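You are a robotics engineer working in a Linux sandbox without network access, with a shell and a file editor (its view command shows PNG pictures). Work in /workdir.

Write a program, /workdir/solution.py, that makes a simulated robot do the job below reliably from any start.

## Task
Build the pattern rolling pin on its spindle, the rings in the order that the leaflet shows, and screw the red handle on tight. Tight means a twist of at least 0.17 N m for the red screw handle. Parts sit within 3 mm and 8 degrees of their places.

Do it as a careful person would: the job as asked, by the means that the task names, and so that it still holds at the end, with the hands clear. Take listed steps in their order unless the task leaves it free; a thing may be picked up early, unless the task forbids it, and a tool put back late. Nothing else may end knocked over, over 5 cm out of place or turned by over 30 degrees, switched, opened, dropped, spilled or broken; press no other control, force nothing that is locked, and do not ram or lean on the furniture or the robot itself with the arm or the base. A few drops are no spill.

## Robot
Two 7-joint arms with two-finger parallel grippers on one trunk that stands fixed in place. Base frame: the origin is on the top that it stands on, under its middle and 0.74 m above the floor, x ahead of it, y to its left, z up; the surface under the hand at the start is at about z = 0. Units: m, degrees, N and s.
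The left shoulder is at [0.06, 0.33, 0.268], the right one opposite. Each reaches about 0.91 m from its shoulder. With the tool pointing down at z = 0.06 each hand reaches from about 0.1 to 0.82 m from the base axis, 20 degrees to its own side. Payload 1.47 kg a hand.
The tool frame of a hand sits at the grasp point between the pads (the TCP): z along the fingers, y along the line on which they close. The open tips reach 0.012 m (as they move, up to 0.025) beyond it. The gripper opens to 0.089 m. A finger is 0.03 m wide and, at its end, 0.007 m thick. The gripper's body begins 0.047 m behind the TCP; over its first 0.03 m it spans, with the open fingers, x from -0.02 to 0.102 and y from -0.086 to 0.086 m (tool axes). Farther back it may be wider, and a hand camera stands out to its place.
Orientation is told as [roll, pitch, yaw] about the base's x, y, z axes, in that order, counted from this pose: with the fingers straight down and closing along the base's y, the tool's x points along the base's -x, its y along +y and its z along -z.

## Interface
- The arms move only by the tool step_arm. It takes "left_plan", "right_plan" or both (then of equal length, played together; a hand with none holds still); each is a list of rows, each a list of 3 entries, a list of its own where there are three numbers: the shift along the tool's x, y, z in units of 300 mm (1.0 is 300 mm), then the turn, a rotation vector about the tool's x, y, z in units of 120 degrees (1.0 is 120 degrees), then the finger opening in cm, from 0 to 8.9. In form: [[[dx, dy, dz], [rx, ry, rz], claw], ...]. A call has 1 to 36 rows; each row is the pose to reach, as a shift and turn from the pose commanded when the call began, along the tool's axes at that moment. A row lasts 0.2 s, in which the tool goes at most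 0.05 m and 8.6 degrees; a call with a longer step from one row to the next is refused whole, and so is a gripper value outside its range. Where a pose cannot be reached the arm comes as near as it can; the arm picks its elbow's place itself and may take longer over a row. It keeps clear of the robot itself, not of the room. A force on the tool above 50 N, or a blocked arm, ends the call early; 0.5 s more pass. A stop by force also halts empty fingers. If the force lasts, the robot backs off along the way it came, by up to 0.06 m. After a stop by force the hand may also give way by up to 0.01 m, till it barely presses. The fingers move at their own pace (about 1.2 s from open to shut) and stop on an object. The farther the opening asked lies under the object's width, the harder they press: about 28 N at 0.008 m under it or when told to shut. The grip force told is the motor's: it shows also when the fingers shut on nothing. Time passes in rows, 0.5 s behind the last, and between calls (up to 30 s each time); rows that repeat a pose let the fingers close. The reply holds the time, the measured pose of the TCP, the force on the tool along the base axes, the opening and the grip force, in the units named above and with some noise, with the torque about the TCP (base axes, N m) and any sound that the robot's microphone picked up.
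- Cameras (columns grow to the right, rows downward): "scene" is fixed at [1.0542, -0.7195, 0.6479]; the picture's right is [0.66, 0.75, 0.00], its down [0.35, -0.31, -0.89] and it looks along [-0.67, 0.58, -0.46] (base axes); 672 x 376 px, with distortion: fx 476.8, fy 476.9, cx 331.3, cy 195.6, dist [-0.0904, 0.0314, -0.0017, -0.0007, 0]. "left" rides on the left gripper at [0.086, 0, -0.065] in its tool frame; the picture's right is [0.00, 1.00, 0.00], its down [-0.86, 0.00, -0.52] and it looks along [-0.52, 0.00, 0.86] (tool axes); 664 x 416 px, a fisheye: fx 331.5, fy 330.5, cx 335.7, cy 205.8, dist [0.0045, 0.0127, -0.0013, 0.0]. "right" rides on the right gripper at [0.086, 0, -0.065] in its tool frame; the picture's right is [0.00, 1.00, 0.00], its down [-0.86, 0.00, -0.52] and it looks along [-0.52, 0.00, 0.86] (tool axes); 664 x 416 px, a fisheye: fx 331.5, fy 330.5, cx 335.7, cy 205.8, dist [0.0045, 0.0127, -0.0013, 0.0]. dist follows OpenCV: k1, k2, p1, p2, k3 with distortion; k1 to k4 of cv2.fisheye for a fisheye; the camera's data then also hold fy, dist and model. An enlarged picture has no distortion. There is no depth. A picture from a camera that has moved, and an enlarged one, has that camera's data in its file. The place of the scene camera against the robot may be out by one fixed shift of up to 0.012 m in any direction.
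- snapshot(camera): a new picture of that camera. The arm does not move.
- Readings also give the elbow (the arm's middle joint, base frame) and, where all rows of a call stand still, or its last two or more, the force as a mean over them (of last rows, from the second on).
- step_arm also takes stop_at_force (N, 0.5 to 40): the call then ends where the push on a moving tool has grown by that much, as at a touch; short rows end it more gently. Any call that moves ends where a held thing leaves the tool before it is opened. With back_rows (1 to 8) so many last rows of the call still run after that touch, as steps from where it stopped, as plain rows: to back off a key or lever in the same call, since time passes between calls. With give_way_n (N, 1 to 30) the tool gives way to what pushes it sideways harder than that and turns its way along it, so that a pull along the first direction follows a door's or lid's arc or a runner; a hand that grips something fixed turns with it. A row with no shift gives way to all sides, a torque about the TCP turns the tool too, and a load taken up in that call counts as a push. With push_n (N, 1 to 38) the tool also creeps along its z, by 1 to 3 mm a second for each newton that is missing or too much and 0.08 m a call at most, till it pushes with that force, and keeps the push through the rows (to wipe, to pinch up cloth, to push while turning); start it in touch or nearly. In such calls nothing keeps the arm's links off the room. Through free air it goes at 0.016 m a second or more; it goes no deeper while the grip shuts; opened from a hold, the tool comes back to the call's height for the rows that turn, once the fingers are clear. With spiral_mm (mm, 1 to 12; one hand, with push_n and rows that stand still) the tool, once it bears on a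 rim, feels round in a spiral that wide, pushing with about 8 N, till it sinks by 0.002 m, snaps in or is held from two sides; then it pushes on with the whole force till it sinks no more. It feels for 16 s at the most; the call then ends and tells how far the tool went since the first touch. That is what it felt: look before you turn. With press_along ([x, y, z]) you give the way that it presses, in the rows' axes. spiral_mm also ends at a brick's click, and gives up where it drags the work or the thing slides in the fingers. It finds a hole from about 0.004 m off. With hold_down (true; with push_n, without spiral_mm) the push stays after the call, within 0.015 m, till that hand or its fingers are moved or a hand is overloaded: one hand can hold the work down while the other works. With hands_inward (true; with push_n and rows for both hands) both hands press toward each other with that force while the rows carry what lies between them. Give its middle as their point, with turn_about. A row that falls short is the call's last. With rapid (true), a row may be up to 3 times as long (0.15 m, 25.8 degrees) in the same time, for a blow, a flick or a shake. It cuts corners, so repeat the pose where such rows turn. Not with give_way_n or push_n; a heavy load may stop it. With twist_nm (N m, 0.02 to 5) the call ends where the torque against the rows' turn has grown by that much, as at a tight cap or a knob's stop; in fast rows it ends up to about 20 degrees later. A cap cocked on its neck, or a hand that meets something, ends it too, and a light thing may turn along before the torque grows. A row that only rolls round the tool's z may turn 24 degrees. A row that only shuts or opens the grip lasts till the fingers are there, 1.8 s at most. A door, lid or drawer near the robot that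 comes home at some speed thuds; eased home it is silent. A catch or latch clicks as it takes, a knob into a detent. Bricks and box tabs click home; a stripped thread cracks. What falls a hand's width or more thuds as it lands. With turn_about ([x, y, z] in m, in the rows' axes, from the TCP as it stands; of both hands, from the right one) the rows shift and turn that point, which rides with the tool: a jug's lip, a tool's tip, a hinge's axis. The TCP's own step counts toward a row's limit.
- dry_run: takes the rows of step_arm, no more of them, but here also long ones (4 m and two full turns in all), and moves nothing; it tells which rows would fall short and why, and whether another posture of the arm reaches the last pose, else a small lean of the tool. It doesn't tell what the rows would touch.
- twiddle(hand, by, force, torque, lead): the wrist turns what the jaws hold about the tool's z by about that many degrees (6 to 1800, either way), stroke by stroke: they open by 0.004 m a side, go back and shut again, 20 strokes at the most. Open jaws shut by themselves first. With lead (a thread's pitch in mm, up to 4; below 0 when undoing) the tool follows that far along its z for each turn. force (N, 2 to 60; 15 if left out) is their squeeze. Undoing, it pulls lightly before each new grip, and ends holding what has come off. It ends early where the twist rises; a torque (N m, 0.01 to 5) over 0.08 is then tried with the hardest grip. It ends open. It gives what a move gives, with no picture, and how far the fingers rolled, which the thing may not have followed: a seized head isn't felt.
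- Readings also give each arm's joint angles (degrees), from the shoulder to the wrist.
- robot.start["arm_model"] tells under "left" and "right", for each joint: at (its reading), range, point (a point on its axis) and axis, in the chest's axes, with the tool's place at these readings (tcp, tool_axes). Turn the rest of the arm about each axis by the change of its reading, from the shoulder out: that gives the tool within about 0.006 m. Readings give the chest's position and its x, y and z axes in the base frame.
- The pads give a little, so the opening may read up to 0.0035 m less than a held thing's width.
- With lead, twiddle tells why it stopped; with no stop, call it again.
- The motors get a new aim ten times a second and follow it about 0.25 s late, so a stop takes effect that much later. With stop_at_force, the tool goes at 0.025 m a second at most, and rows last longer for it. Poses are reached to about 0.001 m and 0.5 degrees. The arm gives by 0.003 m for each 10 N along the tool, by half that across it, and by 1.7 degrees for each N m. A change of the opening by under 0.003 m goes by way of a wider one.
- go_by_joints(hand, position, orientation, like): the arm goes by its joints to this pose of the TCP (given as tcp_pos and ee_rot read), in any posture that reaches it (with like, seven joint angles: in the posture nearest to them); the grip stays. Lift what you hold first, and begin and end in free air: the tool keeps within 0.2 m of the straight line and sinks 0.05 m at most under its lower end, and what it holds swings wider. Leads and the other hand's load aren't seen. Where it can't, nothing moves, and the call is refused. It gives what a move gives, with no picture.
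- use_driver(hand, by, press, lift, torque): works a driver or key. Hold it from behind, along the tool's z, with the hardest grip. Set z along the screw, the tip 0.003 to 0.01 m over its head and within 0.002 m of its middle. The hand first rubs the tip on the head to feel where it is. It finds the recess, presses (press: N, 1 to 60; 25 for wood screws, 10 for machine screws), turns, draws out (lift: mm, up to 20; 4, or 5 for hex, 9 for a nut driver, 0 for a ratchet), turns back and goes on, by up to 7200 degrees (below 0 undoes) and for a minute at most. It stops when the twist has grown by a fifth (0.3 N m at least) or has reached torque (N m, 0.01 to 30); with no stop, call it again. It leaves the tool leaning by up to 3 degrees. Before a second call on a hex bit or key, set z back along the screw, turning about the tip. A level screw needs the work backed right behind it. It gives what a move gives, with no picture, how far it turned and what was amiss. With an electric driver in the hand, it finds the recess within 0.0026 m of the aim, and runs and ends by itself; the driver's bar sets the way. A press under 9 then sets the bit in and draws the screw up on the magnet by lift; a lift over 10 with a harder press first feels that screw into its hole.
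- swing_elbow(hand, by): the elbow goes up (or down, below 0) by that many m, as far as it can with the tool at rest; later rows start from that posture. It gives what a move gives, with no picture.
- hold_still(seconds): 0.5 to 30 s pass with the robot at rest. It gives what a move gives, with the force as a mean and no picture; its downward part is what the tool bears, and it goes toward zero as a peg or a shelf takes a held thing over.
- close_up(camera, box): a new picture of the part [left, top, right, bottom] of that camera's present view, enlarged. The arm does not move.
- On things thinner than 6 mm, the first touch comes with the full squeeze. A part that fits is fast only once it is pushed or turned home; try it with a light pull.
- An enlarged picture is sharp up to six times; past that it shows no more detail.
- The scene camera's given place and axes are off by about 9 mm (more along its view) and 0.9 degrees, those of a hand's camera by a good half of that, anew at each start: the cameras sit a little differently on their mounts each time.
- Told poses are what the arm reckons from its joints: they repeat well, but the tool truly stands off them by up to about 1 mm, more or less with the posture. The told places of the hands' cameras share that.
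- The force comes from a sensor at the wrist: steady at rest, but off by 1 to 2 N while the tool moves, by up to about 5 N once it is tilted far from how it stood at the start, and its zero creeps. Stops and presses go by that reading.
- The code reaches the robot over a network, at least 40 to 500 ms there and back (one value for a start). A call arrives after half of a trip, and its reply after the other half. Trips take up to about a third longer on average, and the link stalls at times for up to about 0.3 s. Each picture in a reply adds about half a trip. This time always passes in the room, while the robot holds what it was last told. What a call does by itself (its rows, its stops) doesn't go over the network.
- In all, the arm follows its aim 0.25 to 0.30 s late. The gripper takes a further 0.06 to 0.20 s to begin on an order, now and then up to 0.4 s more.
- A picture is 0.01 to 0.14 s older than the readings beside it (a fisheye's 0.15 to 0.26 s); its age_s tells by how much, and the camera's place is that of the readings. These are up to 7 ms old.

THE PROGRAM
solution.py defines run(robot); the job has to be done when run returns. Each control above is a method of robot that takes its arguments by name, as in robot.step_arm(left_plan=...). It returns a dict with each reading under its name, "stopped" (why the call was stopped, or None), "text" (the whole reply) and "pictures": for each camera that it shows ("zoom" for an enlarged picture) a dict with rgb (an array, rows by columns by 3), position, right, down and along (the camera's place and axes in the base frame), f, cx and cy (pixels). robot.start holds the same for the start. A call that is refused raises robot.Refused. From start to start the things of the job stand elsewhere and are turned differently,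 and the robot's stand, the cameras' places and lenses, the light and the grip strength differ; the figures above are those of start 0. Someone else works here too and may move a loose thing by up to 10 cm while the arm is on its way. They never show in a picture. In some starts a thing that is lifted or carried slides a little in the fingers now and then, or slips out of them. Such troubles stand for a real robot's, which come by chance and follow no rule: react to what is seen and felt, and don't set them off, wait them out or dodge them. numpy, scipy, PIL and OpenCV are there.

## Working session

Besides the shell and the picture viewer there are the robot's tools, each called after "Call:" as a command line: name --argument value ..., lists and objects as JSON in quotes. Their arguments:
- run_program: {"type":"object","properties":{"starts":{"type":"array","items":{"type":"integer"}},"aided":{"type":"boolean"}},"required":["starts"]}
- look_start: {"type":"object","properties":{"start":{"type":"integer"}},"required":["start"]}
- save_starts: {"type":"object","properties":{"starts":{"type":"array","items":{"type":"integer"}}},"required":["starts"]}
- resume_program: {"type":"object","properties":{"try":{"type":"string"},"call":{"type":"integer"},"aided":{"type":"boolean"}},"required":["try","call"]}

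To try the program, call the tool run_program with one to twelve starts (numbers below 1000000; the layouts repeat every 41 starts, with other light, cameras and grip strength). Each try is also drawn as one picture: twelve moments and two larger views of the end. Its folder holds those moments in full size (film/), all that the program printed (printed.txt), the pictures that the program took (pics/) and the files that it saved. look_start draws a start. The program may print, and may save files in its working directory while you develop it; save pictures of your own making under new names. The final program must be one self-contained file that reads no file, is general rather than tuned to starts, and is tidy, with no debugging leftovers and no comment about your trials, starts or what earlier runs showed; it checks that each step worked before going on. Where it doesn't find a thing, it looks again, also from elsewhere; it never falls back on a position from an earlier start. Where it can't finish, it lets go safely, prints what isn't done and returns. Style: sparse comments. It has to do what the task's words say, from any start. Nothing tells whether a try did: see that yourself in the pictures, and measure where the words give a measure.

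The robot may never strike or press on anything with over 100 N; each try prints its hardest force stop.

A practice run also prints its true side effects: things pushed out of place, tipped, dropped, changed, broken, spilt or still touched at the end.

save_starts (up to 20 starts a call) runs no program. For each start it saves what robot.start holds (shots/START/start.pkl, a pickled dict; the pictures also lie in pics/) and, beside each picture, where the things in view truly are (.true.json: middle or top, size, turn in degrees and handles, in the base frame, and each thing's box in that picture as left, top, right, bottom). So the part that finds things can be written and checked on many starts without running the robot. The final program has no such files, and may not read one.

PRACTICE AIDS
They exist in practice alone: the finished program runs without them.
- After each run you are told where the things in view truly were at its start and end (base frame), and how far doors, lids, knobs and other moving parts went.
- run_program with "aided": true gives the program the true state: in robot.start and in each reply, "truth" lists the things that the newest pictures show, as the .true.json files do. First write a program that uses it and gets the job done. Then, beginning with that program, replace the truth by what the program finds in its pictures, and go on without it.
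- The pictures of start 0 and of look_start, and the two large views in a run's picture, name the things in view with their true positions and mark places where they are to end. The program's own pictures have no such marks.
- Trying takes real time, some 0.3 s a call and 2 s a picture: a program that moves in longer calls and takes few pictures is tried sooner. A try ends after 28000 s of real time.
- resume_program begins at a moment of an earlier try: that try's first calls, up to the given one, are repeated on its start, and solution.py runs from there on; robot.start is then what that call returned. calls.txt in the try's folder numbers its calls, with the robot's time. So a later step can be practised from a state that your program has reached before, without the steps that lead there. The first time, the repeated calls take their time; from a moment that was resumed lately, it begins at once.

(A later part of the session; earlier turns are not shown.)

```bash
cd /workdir && cat src/j_build.py
```

```text
# ---------------------------------------------------------------- the job

def grips_for(part, tilts=(0.0,), shifts=(0.0,), step=10):
    step = 180 if part.lying else 90 if part.kind == "handle" else step
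    return [(part.yaw + yaw, tilt, shift) for tilt in tilts for shift in shifts for yaw in steps(0, 360 - step, step)]


def righting_grips(part):
    """Grips on a fallen handle that lean so far that it can be set down a quarter turn nearer to upright."""
    ahead, back, shift = (52, -33, 0.008) if part.lying else (60, -40, 0)
    return [(part.yaw, np.radians(ahead), shift), (part.yaw + np.pi, np.radians(back), -shift)]


class Job(Lookout):
    def grasp(self, hand, part, plan):
        _, posture, (grip, width) = plan
        self.send(hand, posture)
        hand.move(opening=max(width, 0.06))
        self.focus, aim, yaw = part.xy, part.xy, part.yaw
        if part not in self.observe(hand)[1] and (part not in self.room.parts or not hand.blind_to(part, hand.p, hand.R)):
            self.forget(part)
            raise Trouble("it is no longer where it was")
        if part.kind == "handle":
            grip = (grip[0] + part.yaw - yaw, *grip[1:])
        if hand.room_for(part, grip, width) < -0.001 or norm(part.xy - aim) > 0.012:
            raise Trouble("there is no room for the fingers")
        p, R = grip_pose(part, *grip)
        hand.move(p + HOVER * UP, R, width)
        hand.move(p, pace=0.01, stop_at_force=6)
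        self.forget(part)
        if hand.p[2] > p[2] + 0.003:
            raise Trouble("the fingers met something")
        self.shut(hand, part)
        hand.move(hand.aim_p + HOVER * UP)

    @staticmethod
    def shut(hand, part):
        hand.move(opening=2 * part.radius - 0.012, rest=1)
        if not -0.005 < hand.width - 2 * part.radius < 0.004 + 0.004 * part.lying:
            raise Trouble("the fingers did not get it")
        hand.hold = Hold(part.kind, (part.middle, part.axes), (hand.p, hand.R))

    def forget(self, part):
        self.room.parts = [p for p in self.room.parts if p is not part]

    def let_go(self, hand):
        hand.hold = None
        hand.move(opening=hand.width + 0.018, rest=1)

    def withdraw(self, hand):
        """Raises a hand clear of the table and the spindle."""
        on_spindle = norm(hand.p[:2] - self.room.spindle.xy) < 0.03
        z = max(TIP_Z, self.room.spindle.level) + (0.09 if hand.hold else 0.05) if on_spindle else 0.085
        if hand.p[2] < z - 0.005:
            hand.move(at(hand.aim_p, z))

    def bare_spots(self, hand):
        room, spots = self.room, []
        bare = GROUND[ndimage.binary_erosion(ndimage.binary_closing(self.table, iterations=4), iterations=7)][::3]
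        free = np.minimum(room.gap(bare + 0.005 * UP), 0.08)
        cost = norm(bare - at(room.spindle.xy, 0)) + 0.5 * norm(bare - at(hand.p, 0)) - 8 * free
        for spot in bare[free > 0.04][cost[free > 0.04].argsort()]:
            if len(spots) < 40 and all(norm(spot - other) > 0.05 for other in spots):
                spots.append(spot)
        return spots

    def plan_set_down(self, hand):
        """The (cost, posture above it, part) for a spot where the builder can take it up again; upright, if the grip allows."""
        hold, spots = hand.hold, self.bare_spots(hand)
        for pitch in (0.0, np.pi / 2)[:1 + (hold.kind == "handle")]:
            for spot in spots:
                parts = [Part(hold.kind, spot, yaw, pitch) for yaw in steps(0, 340, 20)]
                options = [(0, descent(*hold.tool_pose(part.middle, part.axes)), part) for part in parts]
                options = [option for option in options if option[1][0][1][2, 2] < -0.4]
                if pitch:
                    options = [option for option in options if self.builder.plan_grip(option[2], righting_grips(option[2]))]
                found = hand.choose(options, 18, width=hand.width + 0.018, skip=(hand.other,))
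                if found and (pitch or self.builder.plan_grip(found[2], grips_for(found[2], step=45))):
                    return found
        raise Trouble("there is no free spot for it")

    def set_down(self, hand):
        _, posture, part = self.plan_set_down(hand)
        self.send(hand, posture)
        self.focus = part.xy
        hand.move(hand.aim_p - (HOVER + 0.006) * UP, pace=0.01, stop_at_force=4)
        self.let_go(hand)
        self.room.parts.append(part)
        hand.move(hand.aim_p + HOVER * UP)

    def find_hole(self, part):
        """Looks at an end of the lying handle; gives the part with its axis pointing away from the threaded end."""
        options = []
        for swerve in steps(-40, 40, 20):
            for yaw in part.yaw + swerve + steps(0, 180, 180):
                options += [(abs(swerve) + abs(tilt) + 4 * z, [(at(part.middle - 0.7 * z * heading(yaw), z), tool_axes(yaw, tilt))], None)
                            for tilt in steps(-20, 20, 20) for z in (0.09, 0.14, 0.2)]
        options = [option for option in options if not self.builder.blind_to(part, *option[1][0])]
        hand = next((h for h in (self.builder, self.builder.other) if h.choose(options, 1, skip=(h.other,))), self.builder)
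        self.go_to_best(hand, options)
        hand.move(opening=WIDE)
        part = next((p for p in self.observe(hand)[1] if p.lying), None)
        if part is None:
            self.room.parts = [p for p in self.room.parts if not p.lying]
            raise Trouble("it does not lie where it seemed to")
        view = hand.close_up(part.middle + circle(0.05, 8)[0])
        side = np.sign((view.eye - part.middle) @ part.axes[:, 2])
        part.yaw += np.pi * (end_is_holed(view, part, side) == (side > 0))
        return part

    def shift(self, part):
        """Moves a part to a better spot, or rights it, with whichever hand and lean can get at it."""
        stages = [(grips_for(part, steps(0, 30, 15)), 0.009), (grips_for(part, np.radians([-20, -10, 40, 50])), 0.009),
                  (grips_for(part, steps(-30, 50, 10), (-0.007, 0, 0.007), 5), 0.005)]
        for grips, play in ([(righting_grips(part), 0.009)] if part.pitch else []) + stages:
            plans = [(hand.plan_grip(part, grips, play), hand) for hand in self.hands]
            plans = [(plan[0] + (hand is not self.builder), hand, plan) for plan, hand in plans if plan]
            if plans:
                _, hand, plan = min(plans, key=first)
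                self.grasp(hand, part, plan)
                self.set_down(hand)
                return True
        return False

    def make_room(self, order):
        """Moves the parts that the growing stack would shut in before their turn comes."""
        spindle = self.room.spindle
        levels = dict(zip(order, FOOT_Z + np.cumsum([0] + [SIZES[kind][1] for kind in order])))
        for part in [p for p in self.room.parts if norm(p.xy - spindle.xy) < 0.15]:
            spindle.level = levels[part.kind]
            shut_in = not self.builder.plan_grip(part, grips_for(part))
            spindle.level = FOOT_Z
            try:
                if shut_in and part in self.room.parts:
                    self.free_hands()
                    self.shift(part)
            except Trouble as trouble:
                print(f"Making room: {trouble}.")

    def pick(self, kind):
        """Gets a part of that kind into the builder's hand, with the fingers straight down."""
        room, hand = self.room, self.builder
        for _ in range(6):
            if not self.search(lambda: any(p.kind == kind for p in room.parts), self.focus, 0.15):
                raise Stuck(f"no {kind} part is to be seen")
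            parts = [p for p in room.parts if p.kind == kind]
            plans = [(hand.plan_grip(part, grips_for(part)), part) for part in parts if part.pitch == 0]
            plans = [(plan[0], part, plan) for plan, part in plans if plan]
            if plans:
                return self.grasp(hand, *min(plans, key=first)[1:])
            parts = [self.find_hole(part) if part.lying else part for part in parts]
            neighbours = [p for p in room.parts if p.kind != kind and norm(p.xy - parts[0].xy) < 0.11]
            if not any(map(self.shift, parts + sorted(neighbours, key=lambda p: norm(p.xy - parts[0].xy)))):
                break
        raise Trouble("no hand can get at it")

    def on_axis(self, bottom, yaw, offset=(0, 0)):
        """The tool's pose that has the held part in line with the spindle, with its lower face at a height."""
        hold = self.builder.hold
        return hold.tool_pose(at(self.room.spindle.xy + offset, bottom + SIZES[hold.kind][1] / 2), turn("z", yaw))

    def bottom(self):
        hand = self.builder
        return hand.hold.part_pose(hand.p, hand.R)[0][2] - SIZES[hand.hold.kind][1] / 2

    def check_hold(self):
        hand = self.builder
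        kind, (middle, axes) = hand.hold.kind, hand.hold.part_pose(hand.p, hand.R)
        view = hand.close_up(middle + grid(*[[-0.032, 0.032]] * 3).reshape(-1, 3))
        pose = measure_held(view, kind, middle, axes, hand.R[:, 1])
        if pose is None:
            raise Trouble("it does not sit in the fingers as it should")
        hand.hold = Hold(kind, pose, (hand.p, hand.R))
        if hand.hold.axes[2, 2] > -np.cos(0.3):
            raise Trouble("it has tipped in the fingers")

    def offer(self):
        """Brings the held part over the tip, its hole in line with the shaft; gives its yaw."""
        spindle = self.room.spindle
        options = [(0, [self.on_axis(z, yaw) for z in (0.262, 0.215, max(spindle.level, 0.17))], yaw)
                   for yaw in spindle.yaw + steps(0, 270, 90)]
        self.focus = spindle.xy
        return self.go_to_best(self.builder, options, width=self.builder.width + 0.018, touch=(spindle,))

    def lower_on_tip(self, yaw, depth, force):
        """Lowers the held part until it touches or is at a depth; where it meets the tip, it tries beside that."""
        hand = self.builder
        for offset in [(0, 0), *circle(0.003, 6)[0][:, :2]]:
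            self.check_hold()
            hand.move(*self.on_axis(TIP_Z + 0.006, yaw, offset))
            hand.move(*self.on_axis(depth(), yaw, offset), pace=0.008, stop_at_force=force)
            if self.bottom() < TIP_Z - 0.005:
                return
            hand.move(*self.on_axis(TIP_Z + 0.015, yaw, offset))
        raise Trouble("its hole does not find the tip")

    def thread(self):
        hand, spindle = self.builder, self.room.spindle

        def depth():
            below_tcp = hand.p[2] - self.bottom()
            return max(spindle.level - 0.003, TIP_Z + 0.004 - PALM - below_tcp)

        yaw = self.offer()
        self.lower_on_tip(yaw, depth, 6)
        for twist in np.radians([0, 7, -7, 14, -14, 25, -25, 38, -38]):
            if self.bottom() < max(spindle.level + 0.0035, depth() + 0.004):
                self.let_go(hand)
                return self.withdraw(hand)
            hand.move(*self.on_axis(SHOULDER_Z + 0.004, yaw + twist))
            hand.move(*self.on_axis(depth(), yaw + twist), pace=0.008, stop_at_force=6)
        raise Trouble("it does not go on to the square shaft")

    def look_at_stack(self, kind, seat):
        """The part of that kind on top of the stack, or None, and the view of it."""
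        hand, spindle = self.builder, self.room.spindle
        if norm(hand.p[:2] - spindle.xy) > 0.02:
            self.go_to_best(hand, [(0, [(at(spindle.xy, 0.33), tool_axes(yaw))], None) for yaw in steps(0, 330, 30)])
        view = hand.close_up(np.concatenate([at(spindle.xy, z) + circle(0.04, 8)[0] for z in (seat, TIP_Z + SIZES[kind][1])]))
        if kind != "handle":
            part = measure_on_spindle(view, kind, spindle, seat - 0.002, seat + 0.002)
            if part:
                return part, view
        return measure_on_spindle(view, kind, spindle, seat, TIP_Z), view

    def take_on_spindle(self, part):
        hand = self.builder
        p, R = grip_pose(part, part.yaw + (np.pi / 2) * round(wrap(hand.yaw - part.yaw) / (np.pi / 2)), 0.0, 0.0)
        hand.move(at(p, hand.aim_p[2]), R, 2 * part.radius + 0.018)
        if p[2] < TIP_Z + 0.004 - PALM or not hand.move(p, pace=0.01, stop_at_force=6):
            raise Trouble("it is caught on the spindle, out of the fingers' reach")
        self.shut(hand, part)

    def fit(self, kind):
        """Gets a ring, a spacer or the disc down on to the stack."""
        hand, spindle, offered = self.builder, self.room.spindle, False
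        for _ in range(12):
            try:
                self.free_hands()
                part, view = self.look_at_stack(kind, spindle.level) if offered else (None, None)
                if part and part.floor < spindle.level + 0.004:
                    self.survey.add(hand.camera, view, spindle, view.onto(part.middle, spindle.level + part.height / 2))
                    self.survey.adjust()
                    spindle.level += part.height
                    return
                if part:
                    self.take_on_spindle(part)
                    self.withdraw(hand)
                else:
                    offered = False
                    self.pick(kind)
                    offered = True
                self.thread()
            except Trouble as trouble:
                print(f"The {kind} part: {trouble}.")
        raise Stuck(f"the {kind} part could not be fitted")

    def spin(self, by):
        """Turns the handle on its thread; gives the degrees that it went and whether the twist rose."""
        hand = self.builder
        hand.hold = None
        reply = hand.call("twiddle", hand=hand.name, by=by, lead=np.sign(by) * THREAD_PITCH * 1000, force=20, torque=TIGHT)
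        hand.opening = hand.width
        return abs(reply.get("fingers rolled", 0)), bool(reply["stopped"])

    def screw(self):
        """Screws the handle home; where it binds before that, it is turned back and started anew."""
        hand, turns = self.builder, (self.bottom() - SHOULDER_Z) / THREAD_PITCH
        for _ in range(3):
            rolled, risen = 0, False
            while not risen and rolled < 360 * (turns + 3):
                went, risen = self.spin(1080)
                rolled += max(went, 90)
            if not risen or rolled > 360 * (turns - 2.5):
                break
            self.spin(-min(rolled + 180, 1800))
        tight = risen and self.test_twist()
        self.let_go(hand)
        self.withdraw(hand)
        return tight

    def test_twist(self):
        """Whether the handle holds against a twist; the spindle is then eased back to the middle of its play."""
        hand = self.builder
        hand.move(at(self.room.spindle.xy, hand.p[2]), tool_axes(hand.yaw), rest=1)
        idle = hand.torque[2]
        hand.move(opening=0.005, rest=1)
        for _ in range(14):
            if hand.torque[2] - idle > 0.8 * TIGHT:
                hand.move(R=hand.aim_R @ turn("z", -np.radians(4.5)))
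                return True
            hand.move(R=hand.aim_R @ turn("z", np.radians(1)), rest=1)
        return False

    def fasten(self):
        """Screws the handle on; once it has been turned it is never pulled, as the spindle would come with it."""
        spindle, offered, tight = self.room.spindle, False, False
        stacked = spindle.level
        for _ in range(12):
            try:
                self.free_hands()
                part = self.look_at_stack("handle", SHOULDER_Z)[0] if offered else None
                if part and tight and part.floor < SHOULDER_Z + 0.003:
                    return
                if part:
                    self.take_on_spindle(part)
                else:
                    offered, spindle.level = False, stacked
                    self.pick("handle")
                    offered = True
                    self.lower_on_tip(self.offer(), lambda: SHOULDER_Z - 0.004, 4)
                spindle.level = TIP_Z + 0.047
                tight = self.screw()
            except Trouble as trouble:
                print(f"The handle: {trouble}.")
        raise Stuck("the handle could not be screwed on tight")

    def free_hands(self):
        for hand in self.hands:
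            if not hand.parked:
                if not hand.hold and hand.opening < hand.width + 0.002 and hand.width < 0.05:
                    self.focus = hand.p[:2]
                    self.let_go(hand)
                self.withdraw(hand)
            if hand.hold:
                self.set_down(hand)

    def build(self):
        self.get_bearings()
        self.survey_spindle()
        if not self.search(lambda: not KIT - Counter(p.kind for p in self.room.parts), self.room.spindle.xy, 0.35):
            print("Some parts have not been seen yet.")
        order = self.read_order()
        print("The leaflet's order:", ", ".join(order))
        self.make_room(order)
        for kind in order:
            self.fasten() if kind == "handle" else self.fit(kind)
            self.needed[kind] -= 1


def run(robot):
    job = Job(robot)
    try:
        job.build()
        print("The rolling pin is built and its handle is tight.")
    except (Stuck, Trouble) as reason:
        print(f"Not done: {reason}. Not fitted: {', '.join(job.needed.elements())}.")
        try:
            job.free_hands()
        except Trouble as trouble:
            print(f"Letting go: {trouble}.")
```

```bash
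cd /workdir && cat src/c_arm.py src/e_view.py
```

```text
# ---------------------------------------------------------------- moving an arm

class Arm:
    def __init__(self, robot, name, room):
        self.robot, self.name, self.room = robot, name, room
        self.kin = Kinematics(robot.start["arm_model"][name], robot.start["chest position"])
        self.other = self.hold = None
        self.opening, self.parked, self.shunned = WIDE, False, []
        self.read(robot.start)
        self.aim_p, self.aim_R = self.p, self.R

    def read(self, reply):
        def value(key):
            return np.array(reply[f"{self.name}_{key}"], float)

        self.p, self.q, self.width = value("tcp_pos"), np.radians(value("joint angles")), float(value("grip_width"))
        self.R = Rotation.from_euler("xyz", value("ee_rot"), degrees=True).as_matrix() @ TOOL_DOWN
        self.torque = value("torque")

    @property
    def yaw(self):
        return np.arctan2(-self.R[0, 1], self.R[1, 1])

    def call(self, control, **arguments):
        try:
            reply = getattr(self.robot, control)(**arguments)
        except self.robot.Refused as refusal:
            raise Refusal(f"the {self.name} arm refuses: {refusal}") from None
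        self.read(reply)
        self.aim_p, self.aim_R, self.parked = self.p, self.R, False
        if self.hold and "left the tool" in (reply["stopped"] or ""):
            self.hold = None
            raise Trouble("it slipped out of the fingers")
        return reply

    def body(self, width=None):
        balls = hand_balls(self.width if width is None else width)
        return np.r_[balls, self.hold.balls()] if self.hold else balls

    def clearance(self, Q, width=None, skip=()):
        """The least free room of each posture; below zero it is too tight."""
        P, radii, link = self.kin.balls(np.atleast_2d(Q), self.body(width))
        moving = link > 0
        gap = self.room.gap(P[:, moving], (radii + 0.008 * (link < 6))[moving], skip).min(1)
        floor = np.where(radii > 0.0125, 0.005, -0.03) if self.room.spindle else TIP_Z * (link > 2)
        gap = np.minimum(gap, (P[..., 2] - radii - floor)[:, moving].min(1))

        def between(A, ra, B, rb):
            return (distances(A, B) - ra[:, None] - rb).min((1, 2))

        near, far = link < 2, link > 3
        gap = np.minimum(gap, between(P[:, far], radii[far], P[:, near], radii[near]) - 0.006)
        near, far = (link == 2) | (link == 3), link == 6
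        gap = np.minimum(gap, between(P[:, far], radii[far], P[:, near], radii[near]))
        theirs, their_radii, their_link = self.other.kin.balls(self.other.q, self.other.body())
        there = their_link == 0 if self.other in skip else their_link >= 0
        return np.minimum(gap, 2 * (between(P[:, moving], radii[moving], theirs[there], their_radii[there]) - 0.025))

    def failed_near(self, Q):
        return sum((norm(Q - q) < 0.3 for q in self.shunned), np.zeros(Q.shape[:-1]))

    def awkwardness(self, Q):
        """Prefers a high elbow, joints away from their ends, a wrist bent the usual way and little travel."""
        elbow = self.kin.frames(Q)[0][3]
        return (8 * (0.57 - elbow[..., 2]) + 3 * np.maximum(0.4 - self.kin.slack(Q), 0)
                + 3 * np.clip(0.35 - Q[..., 5], 0, 0.6) + 0.15 * norm(Q - self.q)
                + 0.15 * np.abs(Q[..., 2]) + 0.25 * np.abs(Q[..., 4]) + 3 * self.failed_near(Q))

    def posture(self, poses, width=None, skip=(), touch=()):
        """The best (cost, posture) at the first pose from which the others are reached in straight lines, or None."""
        Q = self.kin.solve(*poses[0])
        if not len(Q):
            return None
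        cost = self.awkwardness(Q)
        order = cost.argsort()[:60]
        gap = self.clearance(Q[order], width, skip)
        Q, cost, gap = Q[order][gap > 0], cost[order][gap > 0], gap[gap > 0]
        found = []
        for i in (cost + 30 * np.maximum(0.03 - gap, 0)).argsort()[:6]:
            track = [Q[i]]
            for pose in poses[1:]:
                track.append(None if track[-1] is None else self.kin.follow(track[-1], *pose))
            if track[-1] is not None:
                least = min(gap[i], self.clearance(np.array(track), width, (*skip, *touch)).min())
                if least > 0:
                    found.append((self.awkwardness(np.array(track)).max() + 30 * max(0.03 - least, 0), Q[i]))
        return min(found, key=first, default=None)

    def choose(self, options, enough=8, **limits):
        """The best (cost, posture, label) among options (penalty, poses, label), or None."""
        found = []
        for penalty, poses, label in sorted(options, key=first):
            posture = self.posture(poses, **limits)
            if posture:
                found.append((penalty + posture[0], posture[1], label))
            if len(found) >= enough:
                break
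        return min(found, key=first, default=None)

    def route(self, goal):
        """Postures that lead to the goal along straight lines in joint space."""
        def lifted(q):
            p, R = self.kin.pose(q)
            found = [q]
            while found[-1] is not None and p[2] < 0.36:
                p = p + 0.05 * UP
                found.append(self.kin.follow(found[-1], p, R))
            return [q for q in found if q is not None]

        def free(a, b):
            key = a.tobytes(), b.tobytes(), margin
            if key not in known:
                Q = np.linspace(a, b, int(norm(b - a) / 0.03) + 2)
                from_ends = norm(Q[:, None] - ends)
                wanted = np.minimum((room_at_ends + 0.04 * from_ends).min(1), margin)
                tcp = self.kin.pose(Q)[0]
                lowest = np.min([p[2] + 0.5 * norm((tcp - p)[:, :2]) for p in self.kin.pose(ends)[0]], 0)
                known[key] = ((tcp[:, 2] > np.minimum(lowest, 0.16) - 0.02).all()
                              and not self.failed_near(Q[from_ends.min(1) > 0.35]).any()
                              and all((self.clearance(Q[::n]) > wanted[::n]).all() for n in (6, 1)))
            return known[key]

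        def guesses(count):
            ups, downs = lifted(self.q), lifted(goal)
            ways = [[self.q, a, b, goal] for a in ups for b in downs]
            for _ in range(count):
                a, b = ups[rng.integers(len(ups))], downs[rng.integers(len(downs))]
                ways.append([self.q, a, scattered(a, b, 0.35), b, goal])
            return sorted(ways, key=lambda way: norm(np.diff(way, axis=0)).sum() + 0.1 * len({id(q) for q in way}))

        def scattered(a, b, scatter):
            q = a + (b - a) * rng.uniform(0, 1, 7) + rng.normal(0, scatter, 7) * [1, 1, 1, 1, 0.5, 0.7, 1]
            return np.clip(q, *(self.kin.limits + [0.15, -0.15]).T)

        def grown(count):
            """Two trees of short steps grow from the ends until they see each other."""
            trees = [[[self.q]], [[goal]]]
            for i in range(count):
                tree, aim = trees[i % 2], scattered(*ends, 0.2 + i / count)
                branch = min(tree, key=lambda b: norm(b[-1] - aim))
                q = branch[-1] + unit(aim - branch[-1]) * min(norm(aim - branch[-1]), rng.uniform(0.1, 0.7))
                if free(branch[-1], q):
                    tree.append(branch + [q])
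                    out, back = [tree[-1], min(trees[1 - i % 2], key=lambda b: norm(b[-1] - q))][::1 - 2 * (i % 2)]
                    yield out + back[::-1]

        ends, known, rng = np.array([self.q, goal]), {}, np.random.default_rng(len(self.shunned))
        room_at_ends = np.minimum(self.clearance(ends), 0.01) - 0.003
        for margin, make, count in ((0.02, guesses, 0), (0.02, guesses, 60), (0.008, guesses, 60), (0.008, grown, 1200)):
            for way in make(count):
                if all(a is b or free(a, b) for a, b in zip(way, way[1:])):
                    corners = [self.q]
                    while corners[-1] is not goal:
                        corners.append(next(q for q in way[::-1] if free(corners[-1], q)))
                    return corners[1:]
        self.shunned.append(goal)
        raise Trouble(f"there is no free way for the {self.name} arm")

    def travel(self, goal):
        """Goes to a posture in short legs; where a leg is refused, it seeks another way."""
        for _ in range(3):
            corners = [self.q, *self.route(goal)]
            try:
                for a, b in zip(corners, corners[1:]):
                    count = int(np.abs((b - a) * [1, 1, 1, 1, 1, 0.7, 0.25]).max() / 0.7) + 1
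                    for q in np.linspace(a, b, count + 1)[1:]:
                        self.go(q)
                return self.move(*self.kin.pose(goal))
            except Refusal:
                self.shunned.append(q)
        raise Trouble(f"the {self.name} arm cannot get there")

    def go(self, q, halvings=2):
        p, R = self.kin.pose(q)
        angles = Rotation.from_matrix(R @ TOOL_DOWN).as_euler("xyz", degrees=True)
        try:
            reply = self.call("go_by_joints", hand=self.name, position=p.tolist(), orientation=angles.tolist(),
                              like=np.degrees(q).tolist())
        except Refusal:
            if not halvings:
                raise
            self.go((self.q + q) / 2, halvings - 1)
            return self.go(q, halvings - 1)
        if reply["stopped"]:
            self.shunned.append(q)
            raise Trouble(reply["stopped"])
        self.aim_p, self.aim_R = p, R

    def move(self, p=None, R=None, opening=None, pace=0.03, rest=0, **stops):
        """A straight move of the tool; tells whether it got there without one of the stops asked for."""
        p0, R0 = self.aim_p, self.aim_R
        p, R = p0 if p is None else p, R0 if R is None else R
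        self.opening = self.opening if opening is None else float(np.clip(opening, 0, WIDE))
        shift, spin = (p - p0) @ R0, Rotation.from_matrix(R0.T @ R).as_rotvec(degrees=True)
        count = int(min(max(norm(shift) / pace, norm(spin) / (pace * 260)) + 1, 36 - rest))
        shares = np.minimum(np.arange(1, count + rest + 1) / count, 1)
        rows = [[(shift * s / 0.3).tolist(), (spin * s / 120).tolist(), round(self.opening * 100, 3)] for s in shares]
        stopped = self.call("step_arm", **{f"{self.name}_plan": rows}, **stops)["stopped"]
        if stopped and "row's line" in stopped and norm(spin) < 0.1:
            self.aim_p, self.aim_R = p0 + unit(p - p0) * (unit(p - p0) @ (self.p - p0)), R0
        elif not stopped and norm(self.p - p) < 0.004:
            self.aim_p, self.aim_R = p, R
        elif not (stopped and stops):
            self.shunned.append(self.q)
            raise Trouble(stopped or f"the {self.name} arm falls short")
        return not stopped


# ---------------------------------------------------------------- pictures

def blur(image, sigma):
    return cv2.GaussianBlur(image.astype(np.float32), (0, 0), sigma)


def disc(radius):
    return cv2.getStructuringElement(cv2.MORPH_ELLIPSE, (2 * radius + 1,) * 2)


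def is_table(colours):
    r, g, b = np.moveaxis(colours, -1, 0)
    return (g - r > 0.11 * g + 2) & (b > r) & (b < 1.25 * g) & (g > 35)


class View:
    """A picture with its camera; the fix is the camera's shift and turn on its mount, in its own axes."""

    def __init__(self, picture, fix=np.zeros(6)):
        self.picture = picture
        axes = np.array([picture["right"], picture["down"], picture["along"]], float).T
        self.eye = np.array(picture["position"]) + axes @ fix[:3]
        self.axes = axes @ Rotation.from_rotvec(fix[3:]).as_matrix()
        self.size = np.array(picture["rgb"].shape[1::-1])

    @cached_property
    def rgb(self):
        """The picture with its colours scaled so that the table looks as usual."""
        rgb = self.picture["rgb"].astype(np.float32)
        table = rgb[::3, ::3][is_table(blur(rgb, 1.5)[::3, ::3])]
        return rgb * (TABLE_COLOUR / np.median(table, 0)) if len(table) > 1000 else rgb

    def project(self, P):
        """Pixels of points; far outside of the picture for those behind the camera or beyond its lens."""
        lens = self.picture
        x, y, z = np.moveaxis((P - self.eye) @ self.axes, -1, 0)
        r = np.hypot(x, y) + 1e-12
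        angle = np.arctan2(r, z)
        if lens.get("model") == "fisheye":
            scale = angle * np.polyval([*lens["dist"][::-1], 1], angle ** 2) / r
            x, y, limit = x * scale, y * scale, 1.05
        else:
            x, y, limit = x / np.maximum(z, 1e-6), y / np.maximum(z, 1e-6), 1.35
            if "dist" in lens:
                k1, k2, p1, p2, k3 = lens["dist"]
                r2, limit = x * x + y * y, 0.9
                gain = np.polyval([k3, k2, k1, 1], r2)
                x, y = x * gain + 2 * p1 * x * y + p2 * (r2 + 2 * x * x), y * gain + 2 * p2 * x * y + p1 * (r2 + 2 * y * y)
        pixels = np.stack([lens["f"] * x + lens["cx"], lens.get("fy", lens["f"]) * y + lens["cy"]], -1)
        return np.where((angle < limit)[..., None], pixels, -1e4)

    def shows(self, P, border=0):
        pixels = self.project(P)
        return ((pixels >= border) & (pixels <= self.size - 1 - border)).all(-1)

    def sample(self, P, image=None):
        """The image's values at points in the room; zero where the picture does not show them."""
        image = self.rgb if image is None else image
        pixels = self.project(P).astype(np.float32).reshape(-1, 2)
        rows = np.pad(pixels, ((0, -len(pixels) % 1024), (0, 0))).reshape(-1, 1024, 2)
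        values = cv2.remap(image, rows, None, cv2.INTER_LINEAR).reshape(-1, *image.shape[2:])
        return values[:len(pixels)].reshape(P.shape[:-1] + image.shape[2:])

    def onto(self, P, z):
        """Where the lines of sight through P meet the height z."""
        return self.eye + (P - self.eye) * ((z - self.eye[2]) / (P[..., 2] - self.eye[2]))[..., None]


def best_pose(score, middle, reach, step, rounds=4):
    """The pose that scores best: a search on a grid, then on ever finer ones."""
    middle, reach, step = (np.array(v, float) for v in (middle, reach, step))
    for _ in range(rounds):
        poses = middle + grid(*map(spread, reach, step)).reshape(-1, len(middle))
        scores = np.concatenate([score(poses[i:i + 2000]) for i in range(0, len(poses), 2000)])
        middle, reach, step = poses[scores.argmax()], np.where(reach > 0, step, 0), step / 3
    return middle, scores.max()


def placed(points, poses):
    """Points of a thing in the room, for each of its poses (x, y, yaw)."""
    poses = np.asarray(poses)
    return points @ np.swapaxes(turn("z", poses[..., 2]), -1, -2) + (poses * [1, 1, 0])[..., None, :]


def circle(radius, count=32):
    """Points of an outline and their outward directions."""
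    normals = heading(np.arange(count) * 2 * np.pi / count)
    return np.array([radius * normals, normals])


def oblong(half_x, half_y, share=0.75, count=8):
    normals = np.repeat(heading(steps(0, 270, 90)), count, 0)
    along = np.tile(np.linspace(-share, share, count), 4)[:, None] * np.cross(UP, normals)
    return np.array([(normals + along) * [half_x, half_y, 0], normals])


def handle_outline(normals):
    """The points of the handle's rounded square that face in the given directions."""
    return (SIZES["handle"][0] - 0.005) * np.sign(normals) + 0.005 * normals


class Edges:
    """Tells how well the outlines of things fall on a picture's edges, as probed across a gap."""

    def __init__(self, view, about, gap):
        pixel = norm(about - view.eye) / view.picture["f"]
        self.view, self.gap = view, max(gap, pixel)
        self.image = blur(np.log(view.rgb + 25), 0.7 * self.gap / pixel)

    def contrast(self, points, normals):
        inner, outer = (self.view.sample(points + s * self.gap * normals, self.image) for s in (-1, 1))
        return (np.tanh(norm(inner - outer) / 0.6) * (inner[..., 0] > 3) * (outer[..., 0] > 3)).mean(-1)

    def prism(self, outline, height, middles, axes, silhouette=False):
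        """The contrast along an outline on top of a prism, or along its foot where a side faces the camera."""
        points, normals = (v @ np.swapaxes(axes, -1, -2) for v in outline)
        points = points + middles[..., None, :]
        facing = silhouette & (((self.view.eye - points) * normals).sum(-1) > 0)
        return self.contrast(points + axes[..., None, :, 2] * height * (0.5 - facing[..., None]), normals)

    def flanks(self, middles, axes):
        """The contrast along the two long sides of the handle's silhouette."""
        radius, height = SIZES["handle"]
        sight = ((self.view.eye - middles)[..., None, :] @ axes) * [1, 1, 0]
        normals = unit(radius * unit(sight) + np.repeat([[1], [-1]], 9, 0) * np.cross(UP, sight))
        points = handle_outline(normals) + np.tile(np.linspace(-0.45, 0.45, 9), 2)[:, None] * height * UP
        return self.contrast(points @ np.swapaxes(axes, -1, -2) + middles[..., None, :], normals @ np.swapaxes(axes, -1, -2))

    def hole(self, kind, *pose):
        return self.prism(oblong(HOLE / 2, HOLE / 2), SIZES[kind][1], *pose)

    def rim(self, kind, *pose):
        radius, height = SIZES[kind]
        if kind == "handle":
            ends = (self.prism(oblong(radius, radius, 0.55), height, *pose, silhouette) for silhouette in (False, True))
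            return (sum(ends) + self.flanks(*pose)) / 3
        return self.prism(circle(CORE_RADIUS if kind in RINGS else radius), height, *pose, kind not in RINGS)

    def part(self, kind, *pose):
        return self.rim(kind, *pose) if kind == "handle" else (self.hole(kind, *pose) + self.rim(kind, *pose)) / 2


def upright(poses, z):
    """Middles and axes for poses (x, y, yaw) at a height."""
    return poses * [1, 1, 0] + z * UP, turn("z", poses[..., 2])


def shade(colour, light):
    """Two figures for the hue and one for the brightness against a light patch nearby."""
    r, g, b = np.moveaxis(np.log(colour + 1), -1, 0)
    return np.stack([r - g, b - g, g - np.log(light + 1)], -1)


def enlarge(robot, camera, view, points):
    """An enlarged picture of the part of a camera's view that holds the points."""
    pixels = np.clip(view.project(points), 0, view.size)
    half = np.maximum(np.ptp(pixels, axis=0) / 2, 30)
    middle = np.clip((pixels.min(0) + pixels.max(0)) / 2, half, view.size - half)
    return robot.close_up(camera=camera, box=np.r_[middle - half, middle + half].tolist())["pictures"]["zoom"]
```

```bash
cd /workdir && cat src/f_scene.py; cat dev/wrap.py; cat /tmp/f2.py; cat dev/mock.py dev/base.py dev/lib.py dev/sub.py dev/tr.sh
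```

```text
# ---------------------------------------------------------------- the leaflet, the wall and the spindle

def on_sheet(uv):
    """Leaflet points from their places to the right of its middle and up from its lower edge."""
    u, v = np.moveaxis(np.asarray(uv, float), -1, 0)
    return np.stack([u, v * np.cos(SHEET_LEAN), v * np.sin(SHEET_LEAN)], -1)


def find_leaflet(views, near=None):
    """Seeks a sheet of printed paper that stands on the table; gives its pose and a score."""
    layers = []
    for view in views:
        rgb = blur(view.rgb, 0.8)
        grey = rgb.mean(-1)
        bare = cv2.morphologyEx(rgb, cv2.MORPH_CLOSE, disc(4))
        paper = (np.ptp(bare / [1.05, 1, 0.93], axis=-1) < 0.16 * bare[..., 1]) & (bare[..., 1] > 140)
        ink = paper & (grey < 0.88 * bare.mean(-1))
        printed = paper * np.minimum(blur(ink, 12) / 0.04, 1)
        layers.append(blur(printed - is_table(rgb), 1.5))

    half = SHEET_WIDTH / 2

    def scorer(edge):
        across, up = np.linspace(edge - half, half - edge, 7), np.linspace(edge, SHEET_LENGTH - edge, 4)
        inner = on_sheet(grid(across, up).reshape(-1, 2))
        outer = np.r_[np.c_[across, np.full(7, -edge), np.zeros(7)], on_sheet(grid([-half - edge, half + edge], up).reshape(-1, 2))]
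        points, weights = np.r_[inner, outer], np.r_[np.full(len(inner), 1 / len(inner)), np.full(len(outer), -1 / len(outer))]
        return lambda poses: sum(view.sample(placed(points, poses), layer) @ weights for view, layer in zip(views, layers))

    if near is None:
        near = best_pose(scorer(0.03), (0.5, 0, 0), (0.5, 0.8, np.pi), (0.04, 0.04, 0.2), 1)[0]
    near = best_pose(scorer(0.015), near, (0.06, 0.06, 0.25), (0.012, 0.012, 0.05), 2)[0]
    return best_pose(scorer(0.005), near, (0.016, 0.016, 0.06), (0.004, 0.004, 0.015), 3)


PRINTED = {"green": (-0.17, -0.45, -1.12), "yellow": (0.3, -0.75, -0.88), "red": (0.68, -0.13, -1.48), "blue": (-0.14, 0.2, -1.33),
           "brown": (0.26, -0.17, -1.45), "disc": (0.22, -0.32, -0.68), "spacer": (0.02, -0.05, -0.32)}


def step_places():
    """Where the panels after the first draw the side of the part that they add."""
    panels = np.arange(1, sum(KIT.values()))
    return np.c_[0.0818 * (panels % 5 - 2), 0.229 - 0.088 * (panels // 5)]


def read_leaflet(view, leaflet):
    """The parts in the order of the leaflet's steps, or None if the picture leaves a doubt."""
    def colours(places, poses, image=None):
        values = view.sample(placed(on_sheet(places).reshape(-1, 3), poses), image)
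        return values.reshape(*np.shape(poses)[:-1], *places.shape[:-1], -1)

    band = step_places()[:, None] + grid(spread(0.012, 0.002), spread(0.002, 0.002)).reshape(-1, 2)
    pose = find_leaflet([view], leaflet)[0]
    dark = blur(view.rgb[..., 2], 1.5)
    pose = best_pose(lambda poses: -colours(band, poses, dark).mean((1, 2, 3)), pose, (0.018, 0.018, 0.06), (0.003, 0.003, 0.015), 2)[0]
    paper = np.median(colours(step_places()[:, None] + grid([-0.029, 0.029], spread(0.008, 0.004)).reshape(-1, 2), pose), 1)
    if paper.min() < 100:
        return None
    shades = shade(np.median(colours(band, pose), 1) / paper * 255, 255)
    kinds = list(PRINTED)
    misfit = norm((shades[:, None] - np.array(list(PRINTED.values()))) * [1, 1, 0.6])
    order = [kinds[i] for i in misfit.argmin(1)] + ["handle"]
    return order if Counter(order) == KIT and misfit.min(1).max() < 0.4 else None


GROUND = grid(np.arange(-0.2, 1.1, 0.01), np.arange(-0.9, 0.9, 0.01), [0.0])[:, :, 0]


def find_table(views):
    """The cells of the ground grid where the pictures show bare table."""
    seen = np.any([is_table(view.sample(GROUND)) & (norm(GROUND - view.eye) < 3 * view.eye[2]) for view in views], axis=0)
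    labels, _ = ndimage.label(ndimage.binary_opening(seen, np.ones((3, 3))))
    return (labels > 0) & (np.bincount(labels.ravel())[labels] > 100)


def find_wall(table, leaflet):
    """The wall rises from the table's edge behind the leaflet; all four edges tell how the table is turned."""
    normals = heading(leaflet[2] + steps(65, 115, 0.5) + steps(0, 270, 90)[:, None])
    rim = GROUND[table & ~ndimage.binary_erosion(table, iterations=4)]
    reach = normals @ rim.T
    edge = np.partition(reach, -5)[..., -5]
    best = np.exp(-np.abs(edge[..., None] - reach) / 0.015).sum((0, 2)).argmax()
    return normals[0, best], edge[0, best] + 0.003


def find_spindle(view):
    """Seeks a wooden plate with bare table all round it; gives its pose, or None."""
    r, g, b = np.moveaxis(blur(view.rgb, 1), -1, 0)
    wood = (r > 1.02 * g) & (g > 1.18 * b) & (r > 90)
    layer = blur(1.0 * wood - is_table(view.rgb), 1)
    inner = np.r_[oblong(0.052, 0.037, 1, 4)[0], circle(0.02, 6)[0]] + PLATE[2] * UP
    outer = oblong(0.07, 0.055, 1, 4)[0]

    def score(poses):
        return view.sample(placed(inner, poses), layer).mean(-1) - view.sample(placed(outer, poses), layer).mean(-1)

    cells = GROUND[ndimage.uniform_filter(view.sample(GROUND, wood.astype(np.float32)), 7) > 0.7]
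    cells = cells[norm(cells - view.eye) < 1.8 * view.eye[2]]
    if not len(cells):
        return None
    poses = (cells[:, None] + steps(0, 165, 15)[:, None] * UP).reshape(-1, 3)
    pose, fit = best_pose(score, poses[score(poses).argmax()], (0.01, 0.01, 0.2), (0.003, 0.003, 0.05), 2)
    return measure_spindle(view, pose) if fit > 1.3 else None


def measure_spindle(view, pose):
    def scorer(edges):
        return lambda poses: (edges.prism(oblong(*PLATE[:2], 0.9, 16), PLATE[2], *upright(poses, PLATE[2] / 2), True)
                              + 0.3 * edges.prism(oblong(*BLOCK[:2]), 0, *upright(poses, BLOCK[2])))

    rough, fine = (Edges(view, at(pose, 0), gap) for gap in (0.003, 0.0007))
    pose = best_pose(scorer(rough), pose, (0.014, 0.014, 0.12), (0.002, 0.002, 0.04), 2)[0]
    pose, score = best_pose(scorer(fine), pose, (0.002, 0.002, 0.03), (0.0007, 0.0007, 0.01), 3)
    return pose if score > 0.35 else None


# ================= DEV =================
import pickle,time,traceback,sys
np.set_printoptions(precision=4,suppress=True,linewidth=200)
def kind_of(n):
    for k in ('spacer','disc','handle')+RINGS:
        if k in n: return k
class Log:
    def __init__(s,robot): s.r=robot;s.start=robot.start;s.Refused=robot.Refused;s.n=0;s.log={};s.truth=robot.start.get('truth');s.t=0;s.f=open('dev.txt','w')
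    def say(s,*a): print('#%d %.0fs'%(s.n,s.t),*a,file=s.f,flush=True)
    def __getattr__(s,name):
        def f(**kw):
            try: r=getattr(s.r,name)(**kw)
            except s.Refused as e:
                s.say('REFUSED',name,e,np.round(kw.get('like',0)));raise
            s.n+=1;s.t=r.get('clock',s.t)
            if r.get('pictures'): s.truth=r.get('truth')
            s.log[s.n]=(name,kw,{k:({c:{a:b for a,b in p.items() if a!='rgb'} for c,p in v.items()} if k=='pictures' else v) for k,v in r.items() if k!='text'})
            ex={k:v for k,v in r.items() if not k.startswith(('left_','right_','chest','text','clock','truth','pictures','left joints','right joints','stopped in','taken','stops so')) and v is not None}
            if ex and name not in('close_up','snapshot'): s.say('  ',name,str(ex)[:170])
            if name=='go_by_joints':
                d=np.array(r[kw['hand']+'_joint angles'])-kw['like']
                if abs(d).max()>20: s.say('   like off',d.round())
            return r
        return f
LOG=None
def nearest_true(kind,P):
    c=[t for t in (LOG.truth or []) if kind_of(t['name'])==kind]
    return min(c,key=lambda t:norm(np.array(t['centre'])-P),default=None)
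def err(kind,middle,axes):
    t=nearest_true(kind,middle)
    if not t: return ''
    return 'err %s yaw %.1f truetilt %s'%(((middle-t['centre'])*1000).round(1),np.degrees(wrap(np.arctan2(axes[1,0],axes[0,0])-np.radians(t['yaw']),np.pi/2)),t['tilt'])
def hook(cls,name,after=None,before=None):
    old=getattr(cls,name)
    def new(self,*a,**k):
        b=before(self,*a) if before else None
        try: r=old(self,*a,**k)
        except Trouble as e:
            LOG.say(name,'TROUBLE',e);raise
        if after: after(self,r,b,*a)
        return r
    setattr(cls,name,new)
def _obs(self,r,b,hand):
    worst=max([(norm(np.array(nearest_true(p.kind,p.middle)['centre'])-p.middle),p.kind) for p in r[1] if nearest_true(p.kind,p.middle)],default=(0,''))
    LOG.say('observe',hand.name,hand.p.round(2),'seen',len(r[1]),'known',len(self.room.parts),'worst %.1f %s'%(worst[0]*1000,worst[1]),'fix',(self.survey.fixes[hand.camera]*1000).round(1))
hook(Job,'observe',_obs)
hook(Job,'get_bearings',lambda s,r,b:LOG.say('bearings',s.room.leaflet,s.room.wall,s.builder.name,s.focus))
hook(Job,'survey_spindle',lambda s,r,b:LOG.say('spindle',s.room.spindle.xy,np.degrees(s.room.spindle.yaw).round(1),s.builder.name,s.room.wall))
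hook(Job,'read_order',lambda s,r,b:LOG.say('order',r))
hook(Job,'grasp',None,lambda s,h,p,plan:LOG.say('GRASP',h.name,p.kind,p.xy,'cost %.1f'%plan[0],np.degrees(plan[2][0][:2]).round(),plan[2][0][2],np.degrees(plan[1]).round()))
hook(Job,'set_down',lambda s,r,b,h:LOG.say('set down',s.focus))
def _ch(s,r,b):
    h=s.builder;H=h.hold
    LOG.say('hold',H.kind,'moved',((H.middle-b.middle)*1000).round(1),np.degrees(Rotation.from_matrix(H.axes@b.axes.T).as_rotvec()).round(1),err(H.kind,*H.part_pose(h.p,h.R)))
hook(Job,'check_hold',_ch,lambda s:s.builder.hold)
hook(Job,'lower_on_tip',lambda s,r,b,*a:LOG.say('lowered to %.4f'%s.bottom(),'level %.4f'%s.room.spindle.level,s.room.spindle.xy))
hook(Job,'look_at_stack',lambda s,r,b,k,seat:LOG.say('stack',k,r[0] and ('%.4f'%r[0].floor,err(k,r[0].middle,r[0].axes))))
hook(Job,'test_twist',lambda s,r,b:LOG.say('twist',r,s.builder.p))
hook(Hand,'park',lambda s,r,b,*a:norm(b-s.q)>.05 and LOG.say('park',s.name,np.degrees(s.q).round()),lambda s,*a:s.q);hook(Job,'find_hole',lambda s,r,b,p:LOG.say('hole',r.xy,np.degrees(r.yaw).round(),nearest_true('handle',r.middle)));hook(Job,'offer');hook(Job,'thread');hook(Job,'screw')
_run=run
def run(robot):
    global LOG
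    LOG=Log(robot);t=time.process_time()
    try: _run(LOG)
    except Exception: traceback.print_exc(file=sys.stdout)
    finally:
        pickle.dump(LOG.log,open('log.pkl','wb'));LOG.say('cpu %.0f'%(time.process_time()-t))
exec(open('dev/lib.py').read())
out=[];tot=Counter();errs=[]
for run in sys.argv[1:]:
  for d in sorted(glob.glob(f'runs/{run}*')):
    run_=d[5:]
    if not glob.glob(d+'/log.pkl'): continue
    s=int(run_.split('start')[1])%41; L=runlog(run_); room=true_room(things(s)) if s<40 else Room(); room.spindle.level=.2
    for n,(name,kw,r) in L.items():
        if name not in('snapshot','close_up') or not r.get('truth') or kw['camera']!='right': continue
        v=View(pic(run_,n),fix_at(run_,9999))
        if name=='snapshot':
            pts=[pt for pt in spot_parts(v)[0] if not room.hides(v.eye,pt)]; last=(pts,v.eye)
            pts=[pt for pt in pts if norm(pt-v.eye)<.25]
        elif norm(last[1]-v.eye)<.001 and v.picture['f']>700: pts=[pt for pt in last[0] if norm(v.project(pt)/v.size-.5)<.08 and norm(pt-v.eye)<1.7*v.eye[2]]
        else: continue
        for pt in pts:
            p=measure_holed(v,pt,room)
            t=min(r['truth'],key=lambda t:norm(np.array(t['centre'])-pt)); k=kind_of(t['name']) if norm(np.array(t['centre'])-pt)<.02 else None
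            k=None if k=='handle' else k
            good=(p and p.kind)==k; tot[name,good]+=1
            if good and p: errs.append(norm(p.xy-t['centre'][:2]))
            if not good:
                print(run_[4:],n,name,p and p.kind,k,'d %.2f h %.2f'%(norm(pt-v.eye),v.eye[2]))
                u=v.project(pt).astype(int); R=int(.045*v.picture['f']/norm(pt-v.eye)); im=np.pad(bgr(v.rgb),((R,R),(R,R),(0,0)))[u[1]:u[1]+2*R,u[0]:u[0]+2*R]
                out.append(cv2.resize(im,(180,180)))
print(tot,np.percentile(errs,[50,90,100]))
while len(out)%8: out.append(out[0]*0)
if out: cv2.imwrite('pics/m.png',np.vstack([np.hstack(out[i:i+8]) for i in range(0,len(out),8)]))
import pickle,sys,time,json
sys.path.insert(0,'/workdir')
from lay2 import things
def kind_of(n):
    for k in ('spacer','disc','handle')+RINGS:
        if k in n: return k
class Mock:
    class Refused(Exception): pass
    def __init__(s,n): s.start=pickle.load(open(f'/workdir/shots/{n}/start.pkl','rb'))
def true_room(th,room=None):
    room=room or Room()
    for t in th:
        if 'spindle' in t['name']:
            room.spindle=Spindle(t['centre'],np.radians(t['yaw']))
            n=heading(room.spindle.yaw+np.pi/2);room.wall=(n,n[:2]@room.spindle.xy+0.55)
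        elif 'leaflet' in t['name']:
            y=np.radians(t['yaw']);room.leaflet=np.r_[np.array(t['centre'][:2])-0.0965*heading(y+np.pi/2)[:2],y]
        else: room.parts.append(Part(kind_of(t['name']),t['centre'],np.radians(t['yaw'])))
    return room

sys.path.insert(0,'/workdir/dev')
from mont import mont
def load(f):
    j=json.load(open(f[:-4]+'.json')); j['rgb']=cv2.imread(f)[...,::-1].copy(); return j
def bgr(a): return np.ascontiguousarray(np.clip(a,0,255).astype(np.uint8)[...,::-1])
np.set_printoptions(precision=4,suppress=True,linewidth=200)
_LOGS={}
def runlog(run):
    if run not in _LOGS: _LOGS[run]=pickle.load(open(f'/workdir/runs/{run}/log.pkl','rb'))
    return _LOGS[run]
_IDX={}
def pic(run,n):
    want=list(runlog(run)[n][2]['pictures'].values())[0]
    if run not in _IDX: _IDX[run]=[(f,json.load(open(f))) for f in sorted(glob.glob(f'/workdir/runs/{run}/pics/*.json')) if not f.endswith('true.json')]
    c=[(abs(int(f.split('/')[-1].split('_')[0])-n),f) for f,j in _IDX[run] if np.allclose(j['position'],want['position'],atol=1e-4) and abs(j['f']-want['f'])<.05 and abs(j['cx']-want['cx'])<.05]
    return load(min(c)[1][:-5]+'.png')
def fix_at(run,n,hand='right'):
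    import re
    fix=np.zeros(6)
    for l in open(f'/workdir/runs/{run}/dev.txt'):
        m=re.match(r'#(\d+) \S+ observe '+hand+r'.* fix \[(.*)\]',l)
        if m and int(m[1])<=n: fix=np.array(m[2].split(),float)/1000
    return fix
import numpy as np, cv2, pickle
from scipy.spatial.transform import Rotation as Rot
np.set_printoptions(precision=4,suppress=True,linewidth=200)
R0=np.diag([-1.,1,-1])
def toolR(yaw,tilt=0):
    # tilt>0: camera side up
    return Rot.from_euler('z',yaw,degrees=True).as_matrix()@R0@Rot.from_euler('y',tilt,degrees=True).as_matrix()
def project(pic,P):
    P=np.atleast_2d(P)-pic['position']
    c=P@np.array([pic['right'],pic['down'],pic['along']]).T
    f=pic['f'];fy=pic.get('fy',f)
    m=pic.get('model')
    if m=='fisheye':
        r=np.hypot(c[:,0],c[:,1])+1e-12; th=np.arctan2(r,c[:,2]); k=pic['dist']
        d=th*(1+k[0]*th**2+k[1]*th**4+k[2]*th**6+k[3]*th**8); x=c[:,0]/r*d;y=c[:,1]/r*d
    else:
        x=c[:,0]/c[:,2];y=c[:,1]/c[:,2]
        if m:
            k1,k2,p1,p2,k3=pic['dist'];r2=x*x+y*y;g=1+k1*r2+k2*r2**2+k3*r2**3
            x,y=x*g+2*p1*x*y+p2*(r2+2*x*x),y*g+p1*(r2+2*y*y)+2*p2*x*y
    return np.stack([f*x+pic['cx'],fy*y+pic['cy']],1)
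class Arm:
    def __init__(s,robot,h):
        s.robot=robot;s.h=h;s.take(robot.start);s.cp,s.cR=s.p.copy(),s.R.copy();s.g=8.9
    def take(s,r):
        s.r=r;h=s.h
        s.p=np.array(r[h+'_tcp_pos']);s.R=Rot.from_euler('xyz',r[h+'_ee_rot'],degrees=True).as_matrix()@R0
        s.q=np.array(r[h+'_joint angles']);s.F=np.array(r[h+'_contact_force']);s.T=np.array(r[h+'_torque']);s.w=r[h+'_grip_width']
        return r
    def sync(s): s.cp,s.cR=s.p.copy(),s.R.copy()
    def show(s,tag=''):
        r=s.r;print(tag,'t',r['clock'],'p',s.p,'err',(s.p-s.cp)*1000,'rerr',np.degrees(Rot.from_matrix(s.R@s.cR.T).as_rotvec()).round(2),'F',s.F,'T',s.T,'w',s.w,r[s.h+'_grip_force'],'q',s.q,'stop',r['stopped'],{k:v for k,v in r.items() if not k.startswith(('left_','right_','chest','text','clock','truth','pictures','stopped'))})
    def move(s,p=None,R=None,g=None,step=0.045,hold=0,tag=None,**kw):
        p=s.cp if p is None else np.array(p,float);R=s.cR if R is None else R
        if g is not None:s.g=g
        d=s.cR.T@(p-s.cp);w=np.degrees(Rot.from_matrix(s.cR.T@R).as_rotvec())
        n=int(max(1,np.ceil(np.linalg.norm(d)/step),np.ceil(np.linalg.norm(w)/8.3)))
        rows=[[(d*i/n/.3).tolist(),(w*i/n/120).tolist(),s.g] for i in list(range(1,n+1))+[n]*hold]
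        r=s.take(s.robot.step_arm(**{s.h+'_plan':rows},**kw))
        s.cp,s.cR=p.copy(),R.copy()
        if tag is not None: s.show(tag)
        if r['stopped'] or kw.get('push_n') or kw.get('give_way_n'): s.sync()
        return r
def zoom(robot,cam,pic,P,half):
    u=project(pic,P)[0]
    return robot.close_up(camera=cam,box=[float(u[0]-half),float(u[1]-half),float(u[0]+half),float(u[1]+half)])['pictures']['zoom']
def find(r,name): return [t for t in r['truth'] if name in t['name']]
import glob
exec(''.join(open(f).read() for f in sorted(glob.glob('/workdir/src/[a-z]_*.py')))); exec(open('/workdir/dev/mock.py').read())
def sub(f,a,b):
    f='/workdir/src/'+f if '/' not in f else f
    s=open(f).read(); assert s.count(a)==1,(f,a,s.count(a)); open(f,'w').write(s.replace(a,b))
def subfn(f,name,new,indent='    '):
    """replace a whole def (with decorators left alone)"""
    import re
    f='/workdir/src/'+f
    s=open(f).read()
    m=re.search(r'^'+indent+r'def '+name+r'\(.*?(?=^\n+'+(indent+r'(?:def |@)|^\n+\S' if indent else r'\S')+r'|\Z)',s,re.S|re.M)
    assert m,(f,name)
    open(f,'w').write(s[:m.start()]+new.lstrip('\n')+s[m.end():])
#!/bin/sh
# trouble context: tr.sh run [before] [after]
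grep -v "like off" /workdir/runs/$1/dev.txt | sed -e 's/ fix \[.*//' -e "s/the force on the tool changed by as much.*/force/" -e 's/truetilt 0//' | cut -c1-170 | grep -B${2:-2} -A${3:-1} -E "TROUBLE|REFUSED|None"
```

```bash
cd /workdir && time python3 /tmp/f2.py 012 015 017; ls runs | tr '\n' ' '
```

```text
start10 47 snapshot disc yellow d 0.20 h 0.14
start37 44 snapshot disc yellow d 0.25 h 0.15
start8 216 snapshot brown red d 0.18 h 0.15
start8 237 snapshot brown red d 0.18 h 0.15
start8 298 snapshot brown red d 0.18 h 0.15
start8 339 snapshot brown red d 0.18 h 0.15
Counter({('snapshot', True): 86, ('close_up', True): 68, ('snapshot', False): 6}) [0.0015 0.0027 0.0041]
002_start1 004_start0 005_start0 006_start0 007_start30 007_start34 007_start7 008_start37 009_start37 010_start37 011_start37 012_start0 013_start0 014_start0 014_start10 015_start10 015_start11 015_start37 015_start5 016_start38 017_start8 
real	0m26.067s
user	0m25.561s
sys	0m0.964s
```

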